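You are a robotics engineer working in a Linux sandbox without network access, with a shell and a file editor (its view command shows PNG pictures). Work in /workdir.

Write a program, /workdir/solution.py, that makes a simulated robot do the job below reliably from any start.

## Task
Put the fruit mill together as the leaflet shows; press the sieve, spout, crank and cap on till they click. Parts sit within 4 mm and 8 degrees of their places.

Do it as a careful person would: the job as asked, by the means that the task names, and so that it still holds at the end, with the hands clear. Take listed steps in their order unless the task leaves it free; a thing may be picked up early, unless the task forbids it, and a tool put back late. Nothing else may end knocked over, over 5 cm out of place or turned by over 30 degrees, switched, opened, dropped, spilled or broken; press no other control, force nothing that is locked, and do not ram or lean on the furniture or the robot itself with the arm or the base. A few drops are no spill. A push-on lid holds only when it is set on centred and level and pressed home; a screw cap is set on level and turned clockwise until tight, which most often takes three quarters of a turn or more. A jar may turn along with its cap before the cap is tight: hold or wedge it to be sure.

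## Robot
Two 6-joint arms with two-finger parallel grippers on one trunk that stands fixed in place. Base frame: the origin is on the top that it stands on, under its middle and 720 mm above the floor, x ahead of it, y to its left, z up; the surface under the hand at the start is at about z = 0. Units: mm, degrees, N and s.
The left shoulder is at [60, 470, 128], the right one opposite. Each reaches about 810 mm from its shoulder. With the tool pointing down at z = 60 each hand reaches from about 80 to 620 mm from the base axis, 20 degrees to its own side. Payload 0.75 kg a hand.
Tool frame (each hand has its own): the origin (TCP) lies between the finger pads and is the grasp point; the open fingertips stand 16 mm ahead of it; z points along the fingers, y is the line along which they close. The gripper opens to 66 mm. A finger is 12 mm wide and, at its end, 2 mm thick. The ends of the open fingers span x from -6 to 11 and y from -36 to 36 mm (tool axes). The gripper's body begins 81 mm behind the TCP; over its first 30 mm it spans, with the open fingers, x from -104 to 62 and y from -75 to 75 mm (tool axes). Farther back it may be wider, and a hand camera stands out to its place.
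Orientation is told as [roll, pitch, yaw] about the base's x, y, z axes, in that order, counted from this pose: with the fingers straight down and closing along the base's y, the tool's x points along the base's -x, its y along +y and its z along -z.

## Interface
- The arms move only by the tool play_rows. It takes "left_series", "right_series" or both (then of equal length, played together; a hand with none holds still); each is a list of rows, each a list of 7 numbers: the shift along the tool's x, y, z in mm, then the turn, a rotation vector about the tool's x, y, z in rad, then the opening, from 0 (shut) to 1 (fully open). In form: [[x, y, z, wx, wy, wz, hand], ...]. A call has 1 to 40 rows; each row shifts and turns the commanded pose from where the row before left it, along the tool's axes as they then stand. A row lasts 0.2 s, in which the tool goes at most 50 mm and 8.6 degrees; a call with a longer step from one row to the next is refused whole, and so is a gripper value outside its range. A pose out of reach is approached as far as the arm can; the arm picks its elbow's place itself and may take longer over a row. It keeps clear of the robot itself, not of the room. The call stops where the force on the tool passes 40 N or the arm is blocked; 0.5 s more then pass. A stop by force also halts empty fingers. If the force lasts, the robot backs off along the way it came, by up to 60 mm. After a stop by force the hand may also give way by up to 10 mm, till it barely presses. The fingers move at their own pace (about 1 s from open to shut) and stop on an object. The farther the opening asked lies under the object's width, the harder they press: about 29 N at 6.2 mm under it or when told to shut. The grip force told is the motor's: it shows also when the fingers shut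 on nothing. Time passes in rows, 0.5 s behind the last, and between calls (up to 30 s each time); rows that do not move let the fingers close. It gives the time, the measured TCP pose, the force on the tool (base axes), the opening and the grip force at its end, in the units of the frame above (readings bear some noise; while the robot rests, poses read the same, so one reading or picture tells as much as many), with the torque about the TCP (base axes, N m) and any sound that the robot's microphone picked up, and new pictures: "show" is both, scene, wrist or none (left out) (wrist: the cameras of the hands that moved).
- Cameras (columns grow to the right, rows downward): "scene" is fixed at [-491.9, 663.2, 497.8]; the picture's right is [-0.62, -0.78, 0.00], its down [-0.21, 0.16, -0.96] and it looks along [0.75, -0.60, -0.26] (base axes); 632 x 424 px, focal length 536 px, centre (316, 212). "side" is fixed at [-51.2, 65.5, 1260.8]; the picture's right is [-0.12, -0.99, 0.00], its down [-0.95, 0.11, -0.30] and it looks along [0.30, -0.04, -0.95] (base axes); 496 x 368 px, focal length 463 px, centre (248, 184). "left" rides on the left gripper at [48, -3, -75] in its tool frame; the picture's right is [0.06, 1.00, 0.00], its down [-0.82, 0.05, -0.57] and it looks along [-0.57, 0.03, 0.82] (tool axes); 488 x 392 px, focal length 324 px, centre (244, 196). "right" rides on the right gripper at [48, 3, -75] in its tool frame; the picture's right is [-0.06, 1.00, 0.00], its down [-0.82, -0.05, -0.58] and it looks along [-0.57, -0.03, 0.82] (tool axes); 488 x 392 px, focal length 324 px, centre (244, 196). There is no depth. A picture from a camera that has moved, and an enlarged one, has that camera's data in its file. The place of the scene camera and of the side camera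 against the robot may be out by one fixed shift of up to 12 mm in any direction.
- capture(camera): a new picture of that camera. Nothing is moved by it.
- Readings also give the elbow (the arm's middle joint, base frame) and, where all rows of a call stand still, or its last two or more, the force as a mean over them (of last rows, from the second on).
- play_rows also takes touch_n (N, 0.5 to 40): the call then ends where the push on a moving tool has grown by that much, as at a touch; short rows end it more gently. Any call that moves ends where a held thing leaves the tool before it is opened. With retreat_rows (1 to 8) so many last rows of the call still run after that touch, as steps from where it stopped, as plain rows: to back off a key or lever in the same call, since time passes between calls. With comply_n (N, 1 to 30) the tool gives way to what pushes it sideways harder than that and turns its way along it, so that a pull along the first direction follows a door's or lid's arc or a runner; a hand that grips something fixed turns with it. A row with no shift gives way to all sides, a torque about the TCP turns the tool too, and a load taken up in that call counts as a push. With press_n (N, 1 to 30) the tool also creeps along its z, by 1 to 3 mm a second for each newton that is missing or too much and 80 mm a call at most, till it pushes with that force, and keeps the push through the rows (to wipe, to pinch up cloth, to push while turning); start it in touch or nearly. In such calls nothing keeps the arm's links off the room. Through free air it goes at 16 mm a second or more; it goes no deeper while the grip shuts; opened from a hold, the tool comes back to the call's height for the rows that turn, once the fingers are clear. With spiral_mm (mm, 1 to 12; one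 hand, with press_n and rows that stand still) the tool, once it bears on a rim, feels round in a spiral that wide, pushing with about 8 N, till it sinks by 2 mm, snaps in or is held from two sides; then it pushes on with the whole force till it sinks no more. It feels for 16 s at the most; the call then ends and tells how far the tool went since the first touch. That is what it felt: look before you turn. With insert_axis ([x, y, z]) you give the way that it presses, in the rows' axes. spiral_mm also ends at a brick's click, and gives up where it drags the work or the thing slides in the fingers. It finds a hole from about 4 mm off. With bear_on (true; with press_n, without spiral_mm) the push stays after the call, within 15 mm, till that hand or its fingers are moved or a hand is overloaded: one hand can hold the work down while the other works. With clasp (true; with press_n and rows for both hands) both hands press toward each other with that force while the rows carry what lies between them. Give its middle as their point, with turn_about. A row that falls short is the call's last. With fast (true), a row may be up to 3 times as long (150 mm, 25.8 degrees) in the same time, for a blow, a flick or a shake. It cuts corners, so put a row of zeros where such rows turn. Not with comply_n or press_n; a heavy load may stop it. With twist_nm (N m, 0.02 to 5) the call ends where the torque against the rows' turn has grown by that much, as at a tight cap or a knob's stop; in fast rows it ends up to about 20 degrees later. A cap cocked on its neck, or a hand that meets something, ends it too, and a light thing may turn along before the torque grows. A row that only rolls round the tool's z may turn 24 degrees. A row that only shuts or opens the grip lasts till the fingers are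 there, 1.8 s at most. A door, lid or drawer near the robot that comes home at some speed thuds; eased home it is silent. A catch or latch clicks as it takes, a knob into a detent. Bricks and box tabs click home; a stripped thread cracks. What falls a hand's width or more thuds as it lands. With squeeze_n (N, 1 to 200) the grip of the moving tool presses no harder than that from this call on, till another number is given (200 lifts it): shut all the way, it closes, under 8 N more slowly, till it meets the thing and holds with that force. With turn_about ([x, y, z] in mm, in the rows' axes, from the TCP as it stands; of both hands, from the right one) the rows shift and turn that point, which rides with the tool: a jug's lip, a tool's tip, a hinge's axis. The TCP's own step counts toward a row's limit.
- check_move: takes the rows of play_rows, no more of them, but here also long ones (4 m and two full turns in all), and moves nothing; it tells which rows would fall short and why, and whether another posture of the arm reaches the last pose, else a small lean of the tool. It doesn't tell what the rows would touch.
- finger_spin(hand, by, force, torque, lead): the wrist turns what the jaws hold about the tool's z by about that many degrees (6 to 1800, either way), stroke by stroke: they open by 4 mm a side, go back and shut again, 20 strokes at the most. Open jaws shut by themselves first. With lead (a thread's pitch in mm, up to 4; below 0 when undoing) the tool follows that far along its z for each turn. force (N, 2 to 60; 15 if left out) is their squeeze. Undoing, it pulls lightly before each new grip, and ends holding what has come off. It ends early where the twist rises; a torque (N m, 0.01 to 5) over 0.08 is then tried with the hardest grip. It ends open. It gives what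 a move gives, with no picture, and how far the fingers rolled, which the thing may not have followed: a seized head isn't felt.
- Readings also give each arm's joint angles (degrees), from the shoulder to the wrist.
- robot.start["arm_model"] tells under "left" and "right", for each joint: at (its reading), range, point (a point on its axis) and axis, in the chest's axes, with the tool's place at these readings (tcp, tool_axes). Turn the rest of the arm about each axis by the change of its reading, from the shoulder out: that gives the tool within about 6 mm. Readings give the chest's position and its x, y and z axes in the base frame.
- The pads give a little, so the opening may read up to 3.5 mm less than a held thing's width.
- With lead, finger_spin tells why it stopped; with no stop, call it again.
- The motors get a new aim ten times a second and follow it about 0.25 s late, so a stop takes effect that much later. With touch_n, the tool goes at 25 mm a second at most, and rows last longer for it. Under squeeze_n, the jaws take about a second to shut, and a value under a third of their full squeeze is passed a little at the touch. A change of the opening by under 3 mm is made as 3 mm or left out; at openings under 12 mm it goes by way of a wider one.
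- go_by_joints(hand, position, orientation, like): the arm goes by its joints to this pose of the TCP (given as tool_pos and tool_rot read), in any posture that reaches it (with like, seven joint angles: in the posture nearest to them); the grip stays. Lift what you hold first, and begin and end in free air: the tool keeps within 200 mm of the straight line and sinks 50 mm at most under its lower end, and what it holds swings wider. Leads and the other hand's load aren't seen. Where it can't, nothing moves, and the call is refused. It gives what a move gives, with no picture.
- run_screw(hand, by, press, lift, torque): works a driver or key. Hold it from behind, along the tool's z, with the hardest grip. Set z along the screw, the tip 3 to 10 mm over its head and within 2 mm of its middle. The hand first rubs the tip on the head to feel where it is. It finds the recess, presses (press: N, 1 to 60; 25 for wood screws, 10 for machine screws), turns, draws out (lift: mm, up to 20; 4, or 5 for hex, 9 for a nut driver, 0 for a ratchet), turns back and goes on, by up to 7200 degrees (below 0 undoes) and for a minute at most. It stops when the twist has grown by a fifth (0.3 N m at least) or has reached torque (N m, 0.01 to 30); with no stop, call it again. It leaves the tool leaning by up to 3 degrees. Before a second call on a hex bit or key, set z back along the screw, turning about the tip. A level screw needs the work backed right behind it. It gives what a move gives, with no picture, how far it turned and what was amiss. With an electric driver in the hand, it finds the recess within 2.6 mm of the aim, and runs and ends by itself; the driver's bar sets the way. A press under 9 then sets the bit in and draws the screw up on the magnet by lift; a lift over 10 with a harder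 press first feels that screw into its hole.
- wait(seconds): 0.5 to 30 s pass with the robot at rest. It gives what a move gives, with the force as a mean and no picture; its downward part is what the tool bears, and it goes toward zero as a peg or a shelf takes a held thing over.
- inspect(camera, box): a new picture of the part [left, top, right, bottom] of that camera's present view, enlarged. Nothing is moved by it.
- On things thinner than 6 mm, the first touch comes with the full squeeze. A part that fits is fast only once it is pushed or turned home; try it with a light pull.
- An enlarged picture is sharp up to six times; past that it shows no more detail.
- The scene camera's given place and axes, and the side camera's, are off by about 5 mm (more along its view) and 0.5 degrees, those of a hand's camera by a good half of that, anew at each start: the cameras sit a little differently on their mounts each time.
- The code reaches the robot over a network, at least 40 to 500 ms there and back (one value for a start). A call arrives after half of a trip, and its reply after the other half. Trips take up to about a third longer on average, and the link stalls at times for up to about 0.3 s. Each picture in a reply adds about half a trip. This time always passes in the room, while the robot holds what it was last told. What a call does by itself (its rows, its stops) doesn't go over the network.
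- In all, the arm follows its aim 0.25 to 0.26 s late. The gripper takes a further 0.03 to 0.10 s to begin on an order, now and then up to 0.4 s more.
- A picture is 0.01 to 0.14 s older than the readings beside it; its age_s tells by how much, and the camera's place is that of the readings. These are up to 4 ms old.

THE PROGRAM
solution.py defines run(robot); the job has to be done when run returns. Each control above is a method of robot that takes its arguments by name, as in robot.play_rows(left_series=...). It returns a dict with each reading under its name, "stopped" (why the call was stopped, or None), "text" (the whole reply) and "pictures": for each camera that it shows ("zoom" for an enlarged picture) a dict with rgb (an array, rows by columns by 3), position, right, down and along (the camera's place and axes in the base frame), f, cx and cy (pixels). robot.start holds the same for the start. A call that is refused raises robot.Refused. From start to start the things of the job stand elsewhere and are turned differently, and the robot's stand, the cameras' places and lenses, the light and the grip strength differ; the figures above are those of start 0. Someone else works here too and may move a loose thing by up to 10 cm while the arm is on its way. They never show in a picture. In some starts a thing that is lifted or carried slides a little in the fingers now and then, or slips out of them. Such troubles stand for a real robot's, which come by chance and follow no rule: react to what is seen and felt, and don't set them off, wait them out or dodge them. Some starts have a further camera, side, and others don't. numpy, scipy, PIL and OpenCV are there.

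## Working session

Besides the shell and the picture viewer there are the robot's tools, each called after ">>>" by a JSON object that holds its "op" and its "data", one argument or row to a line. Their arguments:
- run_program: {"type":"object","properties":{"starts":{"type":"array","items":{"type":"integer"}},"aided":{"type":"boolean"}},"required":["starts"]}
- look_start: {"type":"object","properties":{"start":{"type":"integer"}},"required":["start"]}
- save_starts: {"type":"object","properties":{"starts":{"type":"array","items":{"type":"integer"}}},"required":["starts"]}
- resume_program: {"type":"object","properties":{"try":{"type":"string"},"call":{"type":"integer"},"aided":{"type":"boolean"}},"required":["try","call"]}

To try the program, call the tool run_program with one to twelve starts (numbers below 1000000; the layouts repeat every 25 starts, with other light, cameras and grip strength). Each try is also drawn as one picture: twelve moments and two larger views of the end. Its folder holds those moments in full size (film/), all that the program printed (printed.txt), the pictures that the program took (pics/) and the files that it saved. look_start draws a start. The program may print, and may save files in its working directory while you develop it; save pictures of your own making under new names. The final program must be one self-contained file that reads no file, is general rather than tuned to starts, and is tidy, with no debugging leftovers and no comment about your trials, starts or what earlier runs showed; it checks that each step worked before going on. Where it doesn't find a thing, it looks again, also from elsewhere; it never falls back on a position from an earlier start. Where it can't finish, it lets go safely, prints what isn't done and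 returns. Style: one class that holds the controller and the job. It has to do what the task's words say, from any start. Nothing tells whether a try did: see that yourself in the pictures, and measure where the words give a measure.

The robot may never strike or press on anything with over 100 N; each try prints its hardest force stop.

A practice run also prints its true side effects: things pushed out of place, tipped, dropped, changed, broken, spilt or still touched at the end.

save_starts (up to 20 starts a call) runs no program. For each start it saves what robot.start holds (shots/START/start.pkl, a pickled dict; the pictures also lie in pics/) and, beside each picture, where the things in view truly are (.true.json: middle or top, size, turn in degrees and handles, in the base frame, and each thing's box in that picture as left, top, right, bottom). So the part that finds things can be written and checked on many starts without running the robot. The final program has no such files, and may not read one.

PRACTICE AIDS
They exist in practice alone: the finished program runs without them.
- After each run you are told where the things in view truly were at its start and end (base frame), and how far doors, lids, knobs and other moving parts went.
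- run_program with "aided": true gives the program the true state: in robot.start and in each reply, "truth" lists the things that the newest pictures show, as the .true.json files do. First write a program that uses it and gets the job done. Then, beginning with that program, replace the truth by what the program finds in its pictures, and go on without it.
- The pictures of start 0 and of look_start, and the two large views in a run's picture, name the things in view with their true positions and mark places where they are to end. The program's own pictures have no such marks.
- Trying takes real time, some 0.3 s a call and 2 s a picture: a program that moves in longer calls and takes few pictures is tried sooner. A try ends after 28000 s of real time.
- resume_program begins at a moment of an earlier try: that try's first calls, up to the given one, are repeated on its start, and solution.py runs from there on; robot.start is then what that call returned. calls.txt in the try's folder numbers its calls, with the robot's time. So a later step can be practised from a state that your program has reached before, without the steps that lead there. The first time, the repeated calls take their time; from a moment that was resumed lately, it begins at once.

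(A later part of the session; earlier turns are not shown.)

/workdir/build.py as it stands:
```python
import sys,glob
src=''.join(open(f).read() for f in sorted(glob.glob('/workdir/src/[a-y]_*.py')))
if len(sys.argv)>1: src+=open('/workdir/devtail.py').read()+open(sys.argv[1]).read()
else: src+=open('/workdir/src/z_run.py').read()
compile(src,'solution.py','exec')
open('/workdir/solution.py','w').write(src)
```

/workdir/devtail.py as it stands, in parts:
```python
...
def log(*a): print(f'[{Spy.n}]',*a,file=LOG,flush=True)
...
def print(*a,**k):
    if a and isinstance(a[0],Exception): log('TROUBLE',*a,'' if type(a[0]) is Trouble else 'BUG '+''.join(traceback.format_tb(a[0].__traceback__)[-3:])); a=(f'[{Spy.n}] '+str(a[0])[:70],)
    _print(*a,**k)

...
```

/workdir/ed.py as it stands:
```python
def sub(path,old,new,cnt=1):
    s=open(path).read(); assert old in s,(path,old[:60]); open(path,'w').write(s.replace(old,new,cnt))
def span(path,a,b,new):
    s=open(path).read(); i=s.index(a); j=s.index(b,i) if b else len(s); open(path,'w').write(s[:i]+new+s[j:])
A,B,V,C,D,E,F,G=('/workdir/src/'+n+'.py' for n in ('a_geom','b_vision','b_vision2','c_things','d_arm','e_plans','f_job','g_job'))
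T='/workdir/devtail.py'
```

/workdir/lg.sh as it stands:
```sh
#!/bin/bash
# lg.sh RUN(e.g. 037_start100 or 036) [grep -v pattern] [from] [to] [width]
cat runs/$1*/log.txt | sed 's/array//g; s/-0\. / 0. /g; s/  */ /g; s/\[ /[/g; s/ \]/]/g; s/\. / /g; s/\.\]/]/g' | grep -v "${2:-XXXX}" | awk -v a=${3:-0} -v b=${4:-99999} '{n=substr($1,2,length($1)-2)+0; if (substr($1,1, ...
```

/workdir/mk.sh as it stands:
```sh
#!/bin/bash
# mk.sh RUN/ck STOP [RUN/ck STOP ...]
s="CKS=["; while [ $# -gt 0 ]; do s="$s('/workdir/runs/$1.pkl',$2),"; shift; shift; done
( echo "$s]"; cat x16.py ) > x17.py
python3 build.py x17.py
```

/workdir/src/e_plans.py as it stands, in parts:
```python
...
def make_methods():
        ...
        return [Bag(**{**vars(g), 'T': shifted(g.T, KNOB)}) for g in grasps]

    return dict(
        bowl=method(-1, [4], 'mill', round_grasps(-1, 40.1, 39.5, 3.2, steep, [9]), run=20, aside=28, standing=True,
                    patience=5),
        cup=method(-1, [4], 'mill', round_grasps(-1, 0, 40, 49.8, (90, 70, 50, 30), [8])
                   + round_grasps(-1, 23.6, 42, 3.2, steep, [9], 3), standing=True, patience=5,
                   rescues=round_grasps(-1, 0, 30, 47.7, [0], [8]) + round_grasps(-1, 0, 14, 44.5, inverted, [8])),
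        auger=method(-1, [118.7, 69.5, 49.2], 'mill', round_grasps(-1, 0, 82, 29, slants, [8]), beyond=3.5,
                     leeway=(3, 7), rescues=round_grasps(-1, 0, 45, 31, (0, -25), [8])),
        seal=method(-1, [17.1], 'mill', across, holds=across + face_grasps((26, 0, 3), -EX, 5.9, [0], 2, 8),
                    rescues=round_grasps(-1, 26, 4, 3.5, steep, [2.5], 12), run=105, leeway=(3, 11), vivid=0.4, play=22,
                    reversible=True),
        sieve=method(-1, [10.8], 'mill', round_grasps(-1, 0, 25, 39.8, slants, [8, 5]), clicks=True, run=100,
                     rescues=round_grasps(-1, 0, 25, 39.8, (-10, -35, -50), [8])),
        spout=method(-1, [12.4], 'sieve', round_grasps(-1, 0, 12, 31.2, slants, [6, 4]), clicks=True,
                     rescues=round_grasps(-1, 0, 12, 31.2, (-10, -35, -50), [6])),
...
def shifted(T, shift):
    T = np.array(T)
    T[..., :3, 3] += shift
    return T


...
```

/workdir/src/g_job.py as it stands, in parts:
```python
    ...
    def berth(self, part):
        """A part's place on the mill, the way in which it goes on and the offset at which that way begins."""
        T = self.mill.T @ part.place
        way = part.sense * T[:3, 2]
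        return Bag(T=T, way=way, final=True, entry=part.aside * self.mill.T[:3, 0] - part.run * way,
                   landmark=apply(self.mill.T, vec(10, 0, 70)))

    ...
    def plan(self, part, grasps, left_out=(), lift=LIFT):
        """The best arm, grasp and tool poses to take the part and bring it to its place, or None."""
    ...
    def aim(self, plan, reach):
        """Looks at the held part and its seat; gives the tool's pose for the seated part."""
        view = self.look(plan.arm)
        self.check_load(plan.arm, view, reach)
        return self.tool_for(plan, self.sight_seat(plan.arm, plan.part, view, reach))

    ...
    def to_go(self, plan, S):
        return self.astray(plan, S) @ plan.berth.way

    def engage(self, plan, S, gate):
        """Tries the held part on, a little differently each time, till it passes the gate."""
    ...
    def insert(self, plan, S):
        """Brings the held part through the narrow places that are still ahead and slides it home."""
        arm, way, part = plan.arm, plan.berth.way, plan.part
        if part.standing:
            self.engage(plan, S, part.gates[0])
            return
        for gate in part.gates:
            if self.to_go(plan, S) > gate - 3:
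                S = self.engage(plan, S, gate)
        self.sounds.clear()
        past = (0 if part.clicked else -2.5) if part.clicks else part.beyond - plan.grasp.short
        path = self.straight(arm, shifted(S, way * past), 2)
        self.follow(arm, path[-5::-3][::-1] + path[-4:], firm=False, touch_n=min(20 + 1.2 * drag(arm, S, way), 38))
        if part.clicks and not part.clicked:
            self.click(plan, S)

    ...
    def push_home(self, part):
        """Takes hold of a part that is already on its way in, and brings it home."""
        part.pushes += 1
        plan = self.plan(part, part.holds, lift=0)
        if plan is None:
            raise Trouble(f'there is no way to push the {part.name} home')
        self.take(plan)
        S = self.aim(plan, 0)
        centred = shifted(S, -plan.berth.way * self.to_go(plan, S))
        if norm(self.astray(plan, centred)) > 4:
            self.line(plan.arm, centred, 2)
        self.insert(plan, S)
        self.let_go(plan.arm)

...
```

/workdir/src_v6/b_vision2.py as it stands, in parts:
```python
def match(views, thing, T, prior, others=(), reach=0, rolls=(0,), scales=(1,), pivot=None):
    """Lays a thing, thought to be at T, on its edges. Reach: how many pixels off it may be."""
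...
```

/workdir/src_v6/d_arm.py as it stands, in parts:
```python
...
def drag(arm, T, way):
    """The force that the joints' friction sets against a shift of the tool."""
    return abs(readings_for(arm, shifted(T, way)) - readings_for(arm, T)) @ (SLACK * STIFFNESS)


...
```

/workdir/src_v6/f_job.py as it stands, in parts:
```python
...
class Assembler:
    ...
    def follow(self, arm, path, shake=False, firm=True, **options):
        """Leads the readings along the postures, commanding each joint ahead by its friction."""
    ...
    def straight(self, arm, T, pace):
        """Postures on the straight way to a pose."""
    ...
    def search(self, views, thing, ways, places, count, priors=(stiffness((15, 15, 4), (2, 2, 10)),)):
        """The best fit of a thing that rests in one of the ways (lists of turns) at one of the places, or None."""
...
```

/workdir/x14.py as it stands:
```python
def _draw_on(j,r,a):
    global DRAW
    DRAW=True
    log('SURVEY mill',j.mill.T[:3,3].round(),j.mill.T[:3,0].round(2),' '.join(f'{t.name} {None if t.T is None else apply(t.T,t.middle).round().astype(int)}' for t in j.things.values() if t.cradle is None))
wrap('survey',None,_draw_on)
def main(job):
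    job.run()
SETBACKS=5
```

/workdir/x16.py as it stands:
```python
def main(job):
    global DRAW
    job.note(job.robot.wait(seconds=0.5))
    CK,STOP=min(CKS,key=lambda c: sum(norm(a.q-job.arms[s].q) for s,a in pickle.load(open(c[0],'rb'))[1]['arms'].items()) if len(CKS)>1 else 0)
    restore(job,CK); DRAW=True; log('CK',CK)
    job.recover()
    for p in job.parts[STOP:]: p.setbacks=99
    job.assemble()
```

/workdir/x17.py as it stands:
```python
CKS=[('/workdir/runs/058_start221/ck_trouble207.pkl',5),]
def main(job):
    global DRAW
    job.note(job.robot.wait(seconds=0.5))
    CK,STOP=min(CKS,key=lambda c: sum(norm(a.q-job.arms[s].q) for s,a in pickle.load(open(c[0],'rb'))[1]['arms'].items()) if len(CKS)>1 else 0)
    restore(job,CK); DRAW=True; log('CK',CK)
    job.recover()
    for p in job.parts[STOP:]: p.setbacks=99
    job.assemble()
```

View /workdir/pics/m.png

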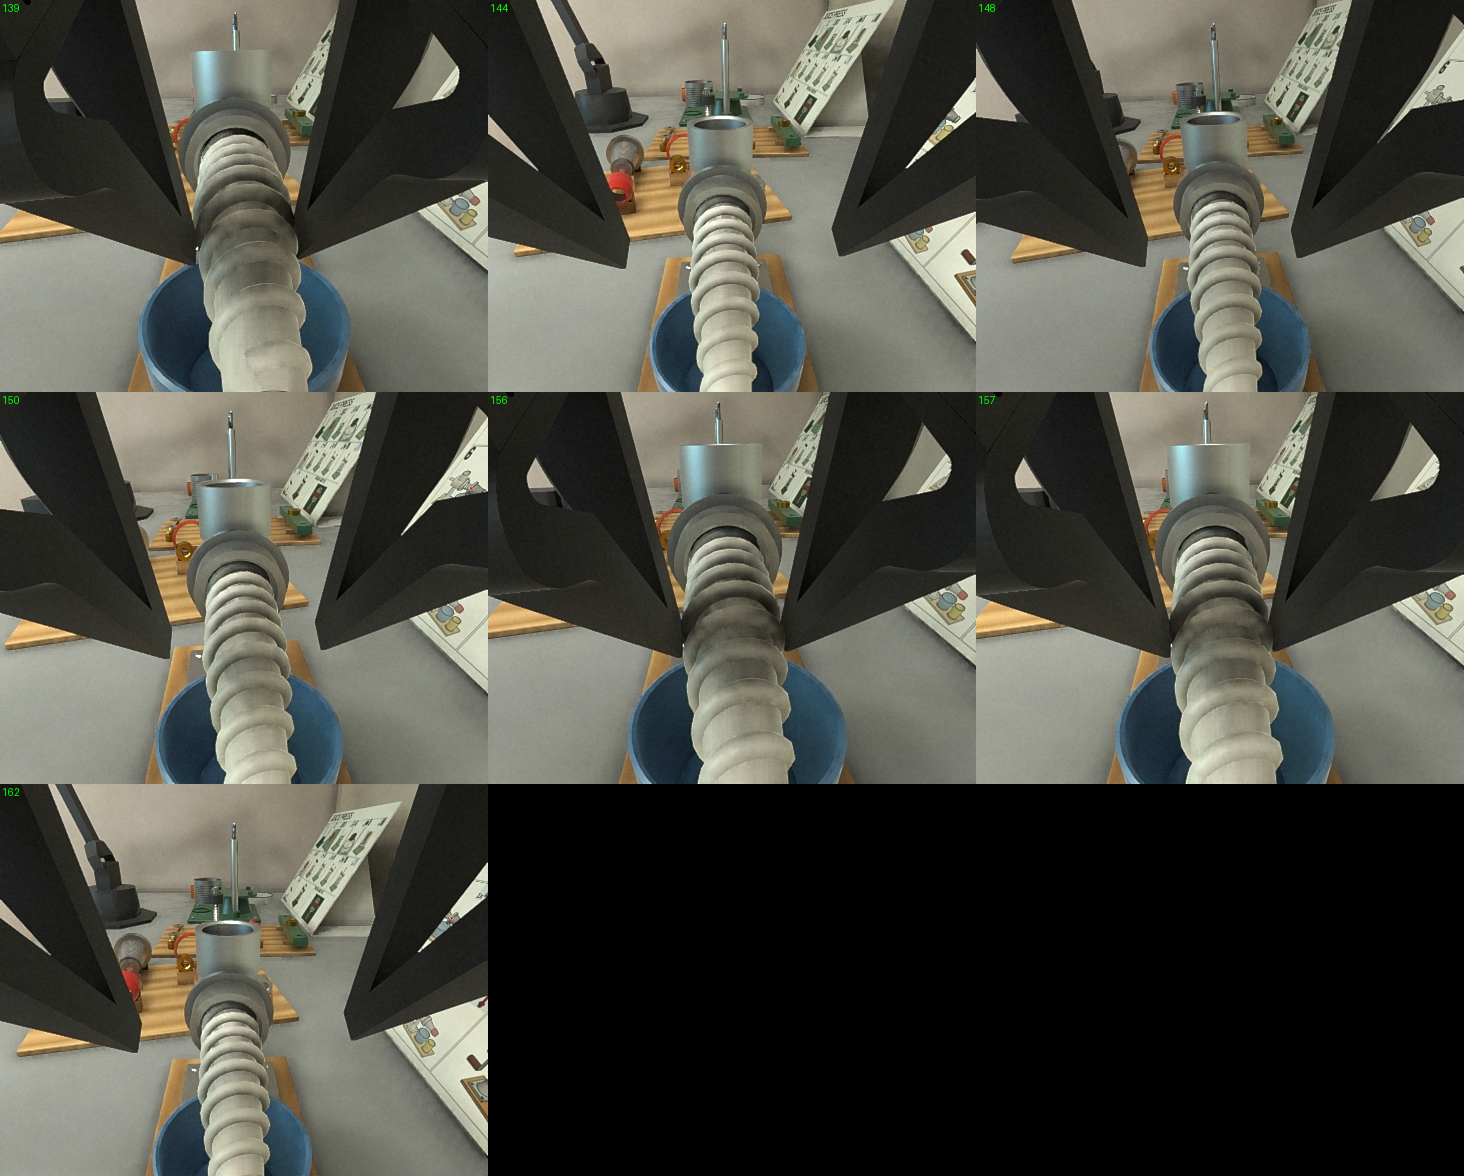

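```bash
cd /workdir && cat > solution.py <<'E'
def run(robot):
    r=robot.capture(camera='right')
    print([t for t in r['truth'] if t['name']=='auger'])
E
```

```text
(no output)
```

>>> {"op": "resume_program", "data": {
  "try": "061_start227",
  "call": 144,
  "aided": true
}}

```text
start 227: the program ran to its end; ended at 386 s after 1 calls; force stops 0; side effects: none; picture: runs/062_start227/film.png
truly, at the start (base frame, mm): pulp bowl middle [240.0, -186.0, 24.0], turned 175.0 degrees; peel cup middle [260.0, -396.0, 26.0], turned -135.0 degrees; auger middle [145.0, -4.0, 40.0], turned -85.0 degrees; mill seal middle [298.0, 101.0, 40.0], turned -2.0 degrees; brass collar middle [294.0, 44.0, 40.0], turned -113.0 degrees; hopper middle [524.0, -531.0, 37.0], turned 33.0 degrees; pusher middle [181.0, -358.0, 49.0], turned -162.0 degrees; cone sieve middle [214.0, 61.0, 40.0], turned 99.0 degrees; peel spout middle [233.0, -39.0, 40.0], turned 99.0 degrees; crank middle [359.0, -19.0, 41.0], turned 11.0 degrees; crank cap middle [371.0, 69.0, 40.0], turned 104.0 degrees; leaflet middle [634.0, 502.0, 133.0], turned -90.0 degrees; press handle middle [415.0, 312.0, 17.0], turned -90.0 degrees; cross beam middle [490.0, 272.0, 31.0], turned -90.0 degrees; spindle middle [335.0, 207.0, 65.0], turned -90.0 degrees; parts board middle [367.0, 272.0, 20.0], turned -90.0 degrees
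truly, at the end (base frame, mm): pulp bowl middle [356.0, -266.0, 32.0], turned 40.0 degrees; peel cup middle [356.0, -342.0, 34.0], turned -76.0 degrees; auger middle [355.0, -249.0, 102.0], turned -171.0 degrees; mill seal middle [299.0, 101.0, 40.0], turned -33.0 degrees; brass collar middle [294.0, 44.0, 40.0], turned -100.0 degrees; hopper middle [524.0, -531.0, 37.0], turned 33.0 degrees; pusher middle [181.0, -358.0, 49.0], turned -162.0 degrees; cone sieve middle [215.0, 61.0, 40.0], turned 100.0 degrees; peel spout middle [234.0, -38.0, 40.0], turned 100.0 degrees; crank middle [359.0, -19.0, 41.0], turned 11.0 degrees; crank cap middle [371.0, 69.0, 40.0], turned 103.0 degrees; hopper holder middle [425.0, -505.0, 11.0], turned -90.0 degrees; leaflet middle [629.0, -205.0, 133.0], turned -90.0 degrees; washer middle [245.0, 332.0, 19.0], turned -90.0 degrees; drain disc middle [330.0, 322.0, 13.0], turned -90.0 degrees; spindle middle [335.0, 207.0, 65.0], turned -90.0 degrees
[{'name': 'auger', 'centre': [355.0, -249.0, 102.0], 'size': [32.0, 32.0, 188.0], 'yaw': -171.0, 'tilt': 84, 'foot_top_z': [71.0, 133.0]}]
```

```bash
cd /workdir && cat > e1.py <<'E'
from ed import *
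span(G,'''        path = self.straight(arm, shifted(S, way * past), 2)''','''        if part.clicks and not part.clicked:
            self.click''','''        for _ in range(3):
            path = self.straight(arm, shifted(S, way * past), 2)
            touch = min(20 + 1.2 * drag(arm, S, way), 38)
            self.follow(arm, path[-5::-3][::-1] + path[-4:], firm=False, touch_n=touch)
            if self.to_go(plan, S) < 25:
                break
            S = self.aim(plan, 6)
            S = self.engage(plan, S, self.to_go(plan, S))
''')
sub(G,'''        """Brings the held part through the narrow places that are still ahead and slides it home."""''',
'''        """Brings the held part through the narrow places that are still ahead and slides it home.

        Where it sticks far from home, that counts as one more narrow place."""''')
sub(G,'''        S = self.aim(plan, 0)
''','''        S = self.aim(plan, 0)
        plan.arm.refuge = shifted(S, plan.berth.entry)
''')
E
python3 e1.py && ./mk.sh 061_start227/ck_cup 3 && sed -n 95,130p devtail.py
```

```text
wrap('advance',None,lambda j,r,part: part.done and checkpoint(j,part.name))
wrap('survey',None,lambda j,r,a: checkpoint(j,'survey'))
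wrap('recover',lambda j: checkpoint(j,f'trouble{Spy.n}'))
wrap('restate',lambda j,a: log('RESTATE',np.degrees(a.lag).round(1),a.adrift),lambda j,r,a: log('  restated',np.degrees(joints_for(a.shoulder,a.aim)-a.q).round(1)))
wrap('put',lambda j,p: log('PUT',p.part.name,'final' if p.berth.final else p.berth.T[:3,3].round()))
_print=print
def print(*a,**k):
    if a and isinstance(a[0],Exception): log('TROUBLE',*a,'' if type(a[0]) is Trouble else 'BUG '+''.join(traceback.format_tb(a[0].__traceback__)[-3:])); a=(f'[{Spy.n}] '+str(a[0])[:70],)
    _print(*a,**k)

_shows=Assembler.shows
def shows(self,view,part,found):
    r=_shows(self,view,part,found); log('  tint',part.name,round(float(tinted(view,part,found.T,self.screens(part.name))),2)); return r
Assembler.shows=shows
```

>>> {"op": "resume_program", "data": {
  "try": "061_start227",
  "call": 111
}}

```text
start 227: the program ran to its end; ended at 463 s after 65 calls; force stops 0; side effects: none; picture: runs/063_start227/film.png
truly, at the start (base frame, mm): pulp bowl middle [240.0, -186.0, 24.0], turned 175.0 degrees; peel cup middle [260.0, -396.0, 26.0], turned -135.0 degrees; auger middle [145.0, -4.0, 40.0], turned -85.0 degrees; mill seal middle [298.0, 101.0, 40.0], turned -2.0 degrees; brass collar middle [294.0, 44.0, 40.0], turned -113.0 degrees; hopper middle [524.0, -531.0, 37.0], turned 33.0 degrees; pusher middle [181.0, -358.0, 49.0], turned -162.0 degrees; cone sieve middle [214.0, 61.0, 40.0], turned 99.0 degrees; peel spout middle [233.0, -39.0, 40.0], turned 99.0 degrees; crank middle [359.0, -19.0, 41.0], turned 11.0 degrees; crank cap middle [371.0, 69.0, 40.0], turned 104.0 degrees; leaflet middle [634.0, 502.0, 133.0], turned -90.0 degrees; press handle middle [415.0, 312.0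, 17.0], turned -90.0 degrees; cross beam middle [490.0, 272.0, 31.0], turned -90.0 degrees; spindle middle [335.0, 207.0, 65.0], turned -90.0 degrees; parts board middle [367.0, 272.0, 20.0], turned -90.0 degrees
truly, at the end (base frame, mm): pulp bowl middle [356.0, -266.0, 32.0], turned 40.0 degrees; peel cup middle [356.0, -342.0, 34.0], turned -76.0 degrees; auger middle [355.0, -205.0, 104.0], turned 0.0 degrees; mill seal middle [299.0, 101.0, 41.0], turned -169.0 degrees; brass collar middle [294.0, 45.0, 40.0], turned 101.0 degrees; hopper middle [524.0, -531.0, 37.0], turned 33.0 degrees; pusher middle [181.0, -358.0, 49.0], turned -162.0 degrees; cone sieve middle [215.0, 61.0, 40.0], turned 101.0 degrees; peel spout middle [234.0, -38.0, 40.0], turned 101.0 degrees; crank middle [360.0, -18.0, 41.0], turned 11.0 degrees; crank cap middle [371.0, 69.0, 40.0], turned 101.0 degrees; leaflet middle [629.0, -205.0, 133.0], turned -90.0 degrees; hopper holder middle [425.0, -505.0, 11.0], turned -90.0 degrees; drying rack middle [271.0, 20.0, 17.0], turned -79.0 degrees; washer middle [245.0, 332.0, 19.0], turned -90.0 degrees; drain disc middle [330.0, 322.0, 13.0], turned -90.0 degrees
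calls 175 real 100
```

```bash
cd /workdir && ./lg.sh 063_start227 "tint\|match" | cut -c1-170 | tail -48
```

```text
[111] CK /workdir/runs/061_start227/ck_cup.pkl
[111] checkpoint trouble111
[111] auger: right cost 5.4 g0.0 w29 d8.0 pick z[-0.4 0.4 -0.8] x[0 -0.9 -0.5] put z[0 0.5 -0.9] x[0 -0.9 -0.5]
[112] grip 47.0 -> 47.0 0.0
[116] approach 1.9/-1.2 0.4/0.1
[119] approach 1.7/0.9 0.2/-0.6
[120] grip 0 -> 30.7 33.4
[123] PUT auger final
[125] to go 139.2
[126] approach 0.9/-0.6
[127] to go 125.8
[131] approach 2.0/0.1 0.4/1.2 0.6/1.0 1.7/-0.4
[133] to go 112.2
[133] engaged 118.7 at [112.2 0 0] rot [0 -0.6 0.2] aim [-0.8 1.7 -0.1] F [3 -6 -2] gap 30.6
[136] approach 1.6/-0.2 1.3/-0.8 0.8/-0.1
[138] to go 64.4
[138] engaged 69.5 at [64.4 0 0] rot [0 0.3 0.4] aim [-0.9 2.3 -1.1] F [2 -7 -1] gap 30.6
[142] approach 0.9/0.7 0.9/0.1 0.6/-0.6 0.9/0.2
[144] to go 43.8
[144] engaged 49.2 at [43.8 0 0] rot [0.2 0.7 0.7] aim [-1.3 3.2 -0.6] F [4 -9 -2] gap 30.6
[145] REPLY stopped in row 5 (right hand): the force on the tool changed by as much as was asked; the commanded pose now lies on the row's line, as far along as the tool 
[146] to go 40.9
[149] approach 2.2/0.6 1.3/-0.4 0.6/0.4
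[151] to go 36.3
[151] engaged 40.875617929539864 at [36.3 0 0] rot [-0.3 -0.4 0.4] aim [-1.9 3.1 1] F [5 -11 -2] gap 30.6
[152] seated at [-2.2 0.5 -4.6] rot [-0.2 -1.9 -0.1] aim [-4.1 4.8 0] F [13 -17 6] gap 30.5
[153] grip 36.0 -> 36.2 1.8
[155] grip 66.0 -> 65.5 0.1
[156] SITS auger False [4.7 1.1 0.6] False
[156] auger: right cost 3.1 g0.0 w29 d8.0 pick z[0 0.5 -0.9] x[0 -0.9 -0.5] put z[0 0.5 -0.9] x[0 -0.9 -0.5]
[157] grip 47.0 -> 46.6 0.0
[157] RESTATE [-0.3 -0.4 -0.1 0.5 -0.2 0.1] True
[158] restated [0 -0.3 -0.2 0 0.1 0]
[163] approach 1.4/-1.7 2.0/0.9 1.2/0.4
[167] approach 1.1/-1.6 1.0/0.9 0.6/0.4
[168] grip 0 -> 30.5 33.5
[170] to go 3.2
[171] seated at [-1.5 -1.1 -0.1] rot [0 -0.2 0.3] aim [-5 4.7 15.9] F [3 -1 -6] gap 30.5
[172] grip 36.0 -> 36.5 0.0
[174] grip 66.0 -> 66.0 0.0
[175] SITS auger True [-0.2 0.7 0.7] False
[175] checkpoint auger
```

```bash
cd /workdir && sed -i 's/\[118.7, 69.5, 49.2\]/[118.7, 69.5, 43.0]/' src/e_plans.py && python3 build.py x14.py && awk 'length>120' src/*.py; grep -h "engaged" runs/05[357]_*/log.txt runs/06[01]_*/log.txt | awk '{g=$3; v=$5; gsub(/\[/,"",v); if (v=="") v=$6; a[g]=a[g]" "v} END{for(k in a) print k":"a[k]}' | cut -c1-330
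```

```text
12.4: 6.4 5.7 5.2 6.7 6.9 7.6 8.1 6.6 8.4 7.9 7.2 8.4 6.8 5.6 7.8 6.9 6.1 5.8 4.1 4.2 7.2 6.4 8.7 7.4 6. 5.7 6.5 5.3 5.2 8.1
49.2: 42.5 42.6 42.1 42.7 43.4 42.7 43.1 44.6 44.5 44.1 43.6 42.4 43.3 44.9 43.5 43.4 43.7 42.9 43.2 42.1 42.4 44.4 43.6 44.3 42.4 42.8 43.4 41.8 44.1 44.4
118.7: 113. 111.2 113.3 111. 112. 111.2 111.9 112.1 113.6 114.4 111.9 114. 109.7 113.6 113.3 113.3 113.9 113.7 110.9 112.7 113.5 112. 112.9 114.2 113.2 111. 112.3 111.4 112.2 110.5
10.8: 3.5 4.2 2.5 3.3 5. 4.4 5.1 4.8 4.7 4.3 5.8 3.9 4.4 4. 5.7 5.8 3.7 5.5 2.8 2.5 6.8 4.3 5.3 5.9 2.8 3.8 4. 4.5 5.7 5.9
20.4: 0. 0. 0. -0. 0. 0. 0. -0. 0. 0. -0. -0. -0. -0. -0. -0. -0. -0. 0. -0. -0. -0. 0. 0. -0. 0. 0. 0. 0. -0.
69.5: 65. 65.2 63.4 64. 63.3 63.5 66. 65.4 62.2 63.9 63.4 64.5 62.2 63.7 65.4 63.8 64.7 64.2 61.4 63.8 64.5 64.7 63.6 64.7 62.8 61.7 64.2 65. 63.3 62.3
26.3: -21.2 -19.7 -20. -19.9 -20.3 -22. -18.2 -18.9 -20.5 -20. -21.6 -19.6 -22. -21.2 -18.9 -20.9 -19.5 -20.2 -22.2 -21.1 -19.3 -18.4 -18.7 -18.4 -21. -22.1 -21.3 -21.3 -19.2 -18.7
38.5: -32.2 -32.2 -30.4 -31.8 -31.3 -31.4 -33.2 -33.7 -33. -32.8 -32. -31.7 -31.9 -31.4 -34.3 -29.8 -32.7 -33. -31.8 -32.3 -34.5 -33. -32.8 -30.2 -33.4 -32.8 -32.6 -31.6 -33.2 -31.5
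17.1: 10.5 10.5 10.3 9.8 11.8 10.9 12.4 10.8 11.4 12.9 9.4 10.8 11.1 10.9 11.5 10.6 10.4 10.7 10.3 10.4 13.3 10.8 11.9 11.3 11.2 9.2 11.6 11.8 11.4 10.
21.5: -0. -0. -0. -0. -0. -0. 0. -0. -0. -0. 0. -0. -0. 0. 0. 0. 0. -0.
12.2: -7.2 -5.8 -3.8 -6. -6.9 -7.1 -3.6 -7.9 -6.6 -8.3 -7.1 -6.5 -6.7 -6.7 -6.5 -6.8 -8.4 -6.3 -5.6 -5.9 -6.3 -8.2 -6.4 -6.2 -7. -5.4 -7.1 -4.4 -6.7 -5.4
4: 0. 0. -0. 0. 0. 0. -0. -0. 0. 0. 0. 0. 0. 0. -0. -0. 0. 0. 0. 0. -0. -0. 0. -0. -0. -0. -0. -0. -0. -0. -0. 0. -0. -0. -0. -0. -0. -0. 0. 0. -0. -0. -0. -0. -0. -0. -0. -0. 0. 0. 0. -0. -0. -0. 0. 0. 0. 0. 0. 0. 0. 0. -0. -0.
68: 0. 0. 0. -0. 0. 0. 0. -0. 0. 0. -0. -0.
```

```bash
cd /workdir && cat > scan.py <<'E'
import sys,re,glob,collections
for run in sorted(sum((glob.glob(f'/workdir/runs/{a}_*') for a in sys.argv[1:]),[])):
    try: L=open(run+'/log.txt').read().split('\n')
    except FileNotFoundError: continue
    out=[]; togo=0; part=None
    for l in L:
        m=re.match(r'\[(\d+)\] +(\w+): (right|left)',l)
        if m: part=m[2]; togo=0
        if 'STATION' in l: out.append(f'{part}>')
        if 'to go' in l: togo+=1
        if 'engaged' in l:
            if togo>4: out.append(f'{part}:tries{togo}')
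            togo=0
        m=re.search(r'SITS (\w+) False \[(.*)\] (\w+)',l)
        if m: out.append(f'{m[1]}:F[{" ".join(m[2].split())}]')
        if 'TROUBLE' in l: out.append('!'+l.split('TROUBLE')[1].strip()[4:44])
        if 'heard' in l and ('pop' in l or 'thud' in l): out.append(l.split('heard:')[1].strip()[:12])
        if 'stopped in row' in l and 'as much as was asked' not in l: out.append(f'{part}:STOP')
    print(run.split('/')[-1][4:].replace('start',''),'; '.join(out))
E
python3 scan.py 053 055 057 060 061 | cut -c1-420
```

```text
155 collar>
158 
159 spout:tries7
162 
168 pusher>
178 spout:tries9
202 !cup is not where it was seen; spout:tries7; collar:F[3.4 0.7 2.5]; !pusher is not where it was seen; !pusher is nowhere to be seen; !pusher is nowhere to be seen; !pusher is nowhere to be seen; !pusher is nowhere to be seen
203 
204 !cup is not where it was seen; spout:tries5; collar:F[4.6 0.8 2.7]
206 cup>
208 
209 cap:tries5
210 pusher:tries6
211 spout:tries7
213 bowl:F[2.7 4.3 4.9]; crank:F[0.6 2.8 8.3]
214 spout:tries9; crank:STOP; !right arm was stopped: stopped in row 8 ; crank:STOP; !crank is not in the fingers; crank>; hopper>
215 hopper>; bowl:F[2.4 3.5 4.5]; !cup is not where it was seen; spout:tries7; pusher>; !right arm was stopped: out of reach; pusher:tries11
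216 hopper>; spout:tries7; !hopper is not where it was seen; pusher:F[3.3 3.2 0.2]
224 auger:tries9; auger:F[2.4 7.5 2.7]; crank:F[0.7 3.1 7.7]; pusher:F[2.5 3.1 0.4]
242 
244 pusher>; bowl:tries5; cup:F[3.4 1.5 5.3]; cup:F[3.8 3.1 6.6]; spout:tries9; collar:F[3.6 1.2 3.1]
245 seal:F[3.2 0.7 0.9]; crank:tries5
246 !bowl is not where it was seen; spout:tries7; !hopper is not where it was seen
247 spout:tries7
225 spout:tries7; collar:F[5.9 0.9 2.5]; !right arm was stopped: out of reach; pusher:F[3.4 3. 0.1]
226 hopper>
227 !bowl is not where it was seen; auger:F[37.7 0.8 1.2]; auger:F[37.7 1.1 0.3]; auger:F[38.5 1.6 1.2]; auger:F[39.1 1.5 1.6]; auger:F[40.5 2.2 2.4]; auger:F[40.4 2.1 1.7]; auger:F[37.4 0.5 1.9]; auger:F[37.4 0.9 3.1]; auger:F[38.3 0.8 2.5]; auger:F[37.4 0.8 1.9]; auger:F[38.7 0.9 1.5]; spout:tries7
228 crank:tries10
229 collar:F[3.5 0.9 2.4]; pusher:F[3. 3.2 0.4]
230 !bowl is not where it was seen; collar>
```

>>> {"op": "run_program", "data": {
  "starts": [231,232,233,234,235,236]
}}

```text
start 231: the program ran to its end; ended at 1095 s after 459 calls; force stops 0; side effects: none; picture: runs/064_start231/film.png
truly, at the start (base frame, mm): pulp bowl middle [406.0, -321.0, 24.0], turned 169.0 degrees; peel cup middle [59.0, -235.0, 26.0], turned -69.0 degrees; auger middle [168.0, 68.0, 40.0], turned -90.0 degrees; mill seal middle [330.0, 159.0, 40.0], turned -7.0 degrees; brass collar middle [320.0, 102.0, 40.0], turned -119.0 degrees; hopper middle [167.0, -273.0, 37.0], turned 12.0 degrees; pusher middle [218.0, -395.0, 49.0], turned -164.0 degrees; cone sieve middle [243.0, 126.0, 40.0], turned 94.0 degrees; peel spout middle [252.0, 25.0, 40.0], turned 94.0 degrees; crank middle [380.0, 34.0, 41.0], turned 6.0 degrees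; crank cap middle [399.0, 120.0, 40.0], turned 99.0 degrees; leaflet middle [584.0, 552.0, 133.0], turned -90.0 degrees; press handle middle [365.0, 362.0, 17.0], turned -90.0 degrees; cross beam middle [440.0, 322.0, 31.0], turned -90.0 degrees; drain disc middle [280.0, 372.0, 13.0], turned -90.0 degrees; spindle middle [285.0, 257.0, 65.0], turned -90.0 degrees
truly, at the end (base frame, mm): pulp bowl middle [304.0, -215.0, 32.0], turned -114.0 degrees; peel cup middle [305.0, -291.0, 34.0], turned -83.0 degrees; auger middle [305.0, -156.0, 104.0], turned 180.0 degrees; mill seal middle [305.0, -167.0, 104.0], turned 0.0 degrees; brass collar middle [305.0, -94.0, 104.0], turned -180.0 degrees; hopper middle [305.0, -137.0, 168.0], turned -81.0 degrees; pusher middle [304.0, -138.0, 186.0], turned 96.0 degrees; cone sieve middle [305.0, -214.0, 105.0], turned 177.0 degrees; peel spout middle [305.0, -264.0, 105.0], turned 12.0 degrees; crank middle [303.0, -56.0, 72.0], turned -2.0 degrees; crank cap middle [305.0, -63.0, 104.0], turned -179.0 degrees; spindle middle [285.0, 257.0, 65.0], turned -90.0 degrees; drain disc middle [280.0, 372.0, 13.0], turned -90.0 degrees; hopper holder middle [375.0, -455.0, 11.0], turned -90.0 degrees; press handle middle [365.0, 362.0, 17.0], turned -90.0 degrees; washer middle [195.0, 382.0, 19.0], turned -90.0 degrees
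The mill is put together.
calls 459 real 774

start 232: the program ran to its end; ended at 1237 s after 510 calls; force stops 0; side effects: none; picture: runs/064_start232/film.png
truly, at the start (base frame, mm): pulp bowl middle [220.0, -389.0, 24.0], turned 98.0 degrees; peel cup middle [7.0, -245.0, 26.0], turned -74.0 degrees; auger middle [102.0, 62.0, 40.0], turned -89.0 degrees; mill seal middle [262.0, 156.0, 40.0], turned -6.0 degrees; brass collar middle [253.0, 100.0, 40.0], turned -117.0 degrees; hopper middle [387.0, -207.0, 37.0], turned -109.0 degrees; pusher middle [192.0, -218.0, 49.0], turned -18.0 degrees; cone sieve middle [175.0, 122.0, 40.0], turned 95.0 degrees; peel spout middle [187.0, 21.0, 40.0], turned 95.0 degrees; crank middle [314.0, 32.0, 41.0], turned 7.0 degrees; crank cap middle [332.0, 119.0, 40.0], turned 100.0 degrees; leaflet middle [583.0, 552.0, 133.0], turned -90.0 degrees; press handle middle [365.0, 362.0, 17.0], turned -90.0 degrees; hopper holder middle [375.0, -455.0, 11.0], turned -90.0 degrees; cross beam middle [440.0, 322.0, 31.0], turned -90.0 degrees; drain disc middle [280.0, 372.0, 13.0], turned -90.0 degrees
truly, at the end (base frame, mm): pulp bowl middle [303.0, -216.0, 32.0], turned 169.0 degrees; peel cup middle [305.0, -294.0, 34.0], turned -164.0 degrees; auger middle [305.0, -156.0, 104.0], turned 180.0 degrees; mill seal middle [305.0, -167.0, 104.0], turned 84.0 degrees; brass collar middle [305.0, -94.0, 104.0], turned -180.0 degrees; hopper middle [305.0, -137.0, 168.0], turned -168.0 degrees; pusher middle [304.0, -137.0, 186.0], turned 32.0 degrees; cone sieve middle [305.0, -214.0, 105.0], turned 0.0 degrees; peel spout middle [305.0, -264.0, 105.0], turned 2.0 degrees; crank middle [306.0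, -56.0, 72.0], turned -175.0 degrees; crank cap middle [305.0, -63.0, 104.0], turned -178.0 degrees; spindle middle [285.0, 257.0, 65.0], turned -90.0 degrees; drain disc middle [280.0, 372.0, 13.0], turned -90.0 degrees; hopper holder middle [375.0, -455.0, 11.0], turned -90.0 degrees; press handle middle [365.0, 362.0, 17.0], turned -90.0 degrees; washer middle [195.0, 382.0, 19.0], turned -90.0 degrees
The mill is put together.
calls 510 real 873

start 233: the program ran to its end; ended at 970 s after 436 calls; force stops 0; side effects: none; picture: runs/064_start233/film.png
truly, at the start (base frame, mm): pulp bowl middle [161.0, -105.0, 24.0], turned 173.0 degrees; peel cup middle [365.0, -363.0, 26.0], turned -72.0 degrees; auger middle [116.0, 65.0, 40.0], turned -93.0 degrees; mill seal middle [282.0, 148.0, 40.0], turned -10.0 degrees; brass collar middle [269.0, 92.0, 40.0], turned -121.0 degrees; hopper middle [403.0, -251.0, 31.0], turned 80.0 degrees; pusher middle [185.0, -303.0, 49.0], turned 49.0 degrees; cone sieve middle [193.0, 120.0, 40.0], turned 91.0 degrees; peel spout middle [198.0, 19.0, 40.0], turned 91.0 degrees; crank middle [325.0, 21.0, 41.0], turned 3.0 degrees; crank cap middle [349.0, 106.0, 40.0], turned 97.0 degrees; drying rack middle [243.0, 71.0, 17.0], turned -87.0 degrees; spindle middle [285.0, 257.0, 65.0], turned -90.0 degrees; wing nut middle [365.0, 254.0, 19.0], turned -90.0 degrees; leaflet middle [557.0, -168.0, 133.0], turned -91.0 degrees; wing nut middle [200.0, 254.0, 19.0], turned -90.0 degrees
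truly, at the end (base frame, mm): pulp bowl middle [306.0, -215.0, 32.0], turned -12.0 degrees; peel cup middle [305.0, -291.0, 34.0], turned 67.0 degrees; auger middle [305.0, -156.0, 104.0], turned -180.0 degrees; mill seal middle [305.0, -167.0, 104.0], turned 180.0 degrees; brass collar middle [305.0, -94.0, 104.0], turned -180.0 degrees; hopper middle [304.0, -136.0, 168.0], turned -140.0 degrees; pusher middle [303.0, -137.0, 186.0], turned 9.0 degrees; cone sieve middle [305.0, -214.0, 105.0], turned 0.0 degrees; peel spout middle [305.0, -264.0, 105.0], turned 3.0 degrees; crank middle [304.0, -56.0, 72.0], turned -2.0 degrees; crank cap middle [305.0, -63.0, 104.0], turned -180.0 degrees; spindle middle [285.0, 257.0, 65.0], turned -90.0 degrees; drain disc middle [280.0, 372.0, 13.0], turned -90.0 degrees; hopper holder middle [375.0, -455.0, 11.0], turned -90.0 degrees; press handle middle [365.0, 362.0, 17.0], turned -90.0 degrees; washer middle [195.0, 382.0, 19.0], turned -90.0 degrees
The mill is put together.
calls 436 real 689

start 234: the program ran to its end; ended at 989 s after 421 calls; force stops 0; side effects: none; picture: runs/064_start234/film.png
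truly, at the start (base frame, mm): pulp bowl middle [233.0, -467.0, 24.0], turned 5.0 degrees; peel cup middle [230.0, -308.0, 26.0], turned -66.0 degrees; auger middle [209.0, 21.0, 40.0], turned -90.0 degrees; mill seal middle [371.0, 111.0, 40.0], turned -7.0 degrees; brass collar middle [362.0, 55.0, 40.0], turned -119.0 degrees; hopper middle [475.0, -291.0, 31.0], turned -50.0 degrees; pusher middle [451.0, -434.0, 49.0], turned 101.0 degrees; cone sieve middle [284.0, 78.0, 40.0], turned 94.0 degrees; peel spout middle [294.0, -22.0, 40.0], turned 94.0 degrees; crank middle [421.0, -14.0, 41.0], turned 5.0 degrees; crank cap middle [440.0, 72.0, 40.0], turned 99.0 degrees; hopper holder middle [425.0, -505.0, 11.0], turned -90.0 degrees; leaflet middle [634.0, 502.0, 133.0], turned -90.0 degrees; press handle middle [415.0, 312.0, 17.0], turned -90.0 degrees; drain disc middle [330.0, 322.0, 13.0], turned -90.0 degrees; washer middle [245.0, 332.0, 19.0], turned -90.0 degrees
truly, at the end (base frame, mm): pulp bowl middle [355.0, -265.0, 32.0], turned 142.0 degrees; peel cup middle [355.0, -341.0, 34.0], turned 34.0 degrees; auger middle [355.0, -205.0, 104.0], turned 180.0 degrees; mill seal middle [355.0, -217.0, 104.0], turned -176.0 degrees; brass collar middle [355.0, -143.0, 104.0], turned 180.0 degrees; hopper middle [354.0, -187.0, 168.0], turned -18.0 degrees; pusher middle [354.0, -187.0, 186.0], turned -8.0 degrees; cone sieve middle [355.0, -264.0, 105.0], turned 2.0 degrees; peel spout middle [355.0, -314.0, 105.0], turned 1.0 degrees; crank middle [354.0, -105.0, 72.0], turned -8.0 degrees; crank cap middle [355.0, -113.0, 104.0], turned -180.0 degrees; washer middle [245.0, 332.0, 19.0], turned -90.0 degrees; hopper holder middle [425.0, -505.0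, 11.0], turned -90.0 degrees; drain disc middle [330.0, 322.0, 13.0], turned -90.0 degrees; spindle middle [335.0, 207.0, 65.0], turned -90.0 degrees; press handle middle [415.0, 312.0, 17.0], turned -90.0 degrees
The mill is put together.
calls 421 real 706

start 235: the program ran to its end; ended at 1200 s after 517 calls; force stops 0; side effects: none; picture: runs/064_start235/film.png
truly, at the start (base frame, mm): pulp bowl middle [206.0, -398.0, 24.0], turned 50.0 degrees; peel cup middle [196.0, -149.0, 26.0], turned 138.0 degrees; auger middle [226.0, 42.0, 40.0], turned -94.0 degrees; mill seal middle [393.0, 122.0, 40.0], turned -11.0 degrees; brass collar middle [380.0, 67.0, 40.0], turned -122.0 degrees; hopper middle [395.0, -381.0, 34.0], turned -55.0 degrees; pusher middle [430.0, -236.0, 49.0], turned -6.0 degrees; cone sieve middle [304.0, 95.0, 40.0], turned 91.0 degrees; peel spout middle [308.0, -6.0, 40.0], turned 90.0 degrees; crank middle [435.0, -5.0, 41.0], turned 2.0 degrees; crank cap middle [460.0, 80.0, 40.0], turned 96.0 degrees; spindle middle [335.0, 257.0, 65.0], turned -90.0 degrees; drying rack middle [354.0, 46.0, 17.0], turned -88.0 degrees; wing nut middle [250.0, 254.0, 19.0], turned -90.0 degrees; wing nut middle [415.0, 254.0, 19.0], turned -90.0 degrees; washer middle [245.0, 317.0, 19.0], turned -90.0 degrees
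truly, at the end (base frame, mm): pulp bowl middle [355.0, -216.0, 32.0], turned 90.0 degrees; peel cup middle [356.0, -292.0, 34.0], turned 117.0 degrees; auger middle [355.0, -156.0, 104.0], turned -180.0 degrees; mill seal middle [355.0, -167.0, 104.0], turned -180.0 degrees; brass collar middle [355.0, -94.0, 104.0], turned -180.0 degrees; hopper middle [355.0, -135.0, 168.0], turned -87.0 degrees; pusher middle [355.0, -134.0, 186.0], turned 44.0 degrees; cone sieve middle [355.0, -214.0, 105.0], turned 179.0 degrees; peel spout middle [355.0, -264.0, 105.0], turned 179.0 degrees; crank middle [356.0, -56.0, 72.0], turned -174.0 degrees; crank cap middle [355.0, -63.0, 104.0], turned -179.0 degrees; washer middle [245.0, 382.0, 19.0], turned -90.0 degrees; spindle middle [335.0, 257.0, 65.0], turned -90.0 degrees; drain disc middle [330.0, 372.0, 13.0], turned -90.0 degrees; press handle middle [415.0, 362.0, 17.0], turned -90.0 degrees; washer middle [245.0, 317.0, 19.0], turned -90.0 degrees
[49] the bowl is not where it was seen
The mill is put together.
calls 517 real 841

start 236: the program ran to its end; ended at 918 s after 428 calls; force stops 0; side effects: none; picture: runs/064_start236/film.png
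truly, at the start (base frame, mm): pulp bowl middle [404.0, -349.0, 24.0], turned -93.0 degrees; peel cup middle [404.0, -210.0, 26.0], turned 50.0 degrees; auger middle [167.0, 87.0, 40.0], turned -97.0 degrees; mill seal middle [339.0, 157.0, 40.0], turned -14.0 degrees; brass collar middle [322.0, 102.0, 40.0], turned -126.0 degrees; hopper middle [211.0, -405.0, 37.0], turned -123.0 degrees; pusher middle [169.0, -240.0, 49.0], turned 148.0 degrees; cone sieve middle [248.0, 135.0, 40.0], turned 87.0 degrees; peel spout middle [245.0, 34.0, 40.0], turned 87.0 degrees; crank middle [373.0, 27.0, 41.0], turned -1.0 degrees; crank cap middle [402.0, 110.0, 40.0], turned 92.0 degrees; hopper holder middle [375.0, -455.0, 11.0], turned -90.0 degrees; drying rack middle [294.0, 83.0, 17.0], turned -91.0 degrees; spindle middle [285.0, 257.0, 65.0], turned -90.0 degrees; wing nut middle [200.0, 254.0, 19.0], turned -90.0 degrees; wing nut middle [365.0, 254.0, 19.0], turned -90.0 degrees
truly, at the end (base frame, mm): pulp bowl middle [305.0, -216.0, 32.0], turned -37.0 degrees; peel cup middle [306.0, -293.0, 34.0], turned -132.0 degrees; auger middle [305.0, -156.0, 104.0], turned -180.0 degrees; mill seal middle [305.0, -167.0, 104.0], turned 88.0 degrees; brass collar middle [305.0, -94.0, 104.0], turned -180.0 degrees; hopper middle [306.0, -136.0, 168.0], turned 180.0 degrees; pusher middle [306.0, -136.0, 186.0], turned -61.0 degrees; cone sieve middle [305.0, -214.0, 105.0], turned 177.0 degrees; peel spout middle [305.0, -264.0, 105.0], turned 2.0 degrees; crank middle [303.0, -56.0, 72.0], turned -2.0 degrees; crank cap middle [305.0, -63.0, 104.0], turned -179.0 degrees; spindle middle [285.0, 257.0, 65.0], turned -90.0 degrees; drain disc middle [280.0,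 372.0, 13.0], turned -90.0 degrees; hopper holder middle [375.0, -455.0, 11.0], turned -90.0 degrees; press handle middle [365.0, 362.0, 17.0], turned -90.0 degrees; washer middle [195.0, 382.0, 19.0], turned -90.0 degrees
[75] the cup is not where it was seen
The mill is put together.
calls 428 real 693
```

```bash
cd /workdir && python3 scan.py 064 | cut -c1-420; grep -h "engaged 43" runs/064*/log.txt | cut -c1-120
```

```text
231 cup>; seal:F[4.2 1.2 0.8]
232 hopper>; bowl:F[2.8 4.3 5.3]; bowl:F[2.3 2.6 4.1]
233 
234 
235 !bowl is not where it was seen; hopper>
236 !cup is not where it was seen; spout:tries6
[151] engaged 43.0 at [37.2 -0.   0. ] rot [-0.3 -0.7 -0.5] aim [-3.6  2.   8.8] F [ 5. -3. -1.] gap 30.4
[199] engaged 43.0 at [37.9 -0.   0. ] rot [-0.   0.3 -0.3] aim [-3.5  3.1  3. ] F [ 5. -3. -1.] gap 30.6
[139] engaged 43.0 at [34.4 -0.  -0. ] rot [ 0.2 -1.3  0.4] aim [-1.4  1.8  4.7] F [ 4. -5. -2.] gap 30.6
[130] engaged 43.0 at [36.9 -0.  -0. ] rot [-0.   0.1 -0.3] aim [-1.5  3.9  3.6] F [ 4. -6. -1.] gap 30.4
[179] engaged 43.0 at [38.2 -0.   0. ] rot [ 0.2  0.8 -0.1] aim [-4.9  1.8  2.8] F [ 4. -6. -1.] gap 30.0
[142] engaged 43.0 at [36.8 -0.  -0. ] rot [0.1 0.4 0.3] aim [-3.4  1.1  3.5] F [ 5. -5.  0.] gap 30.6
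```

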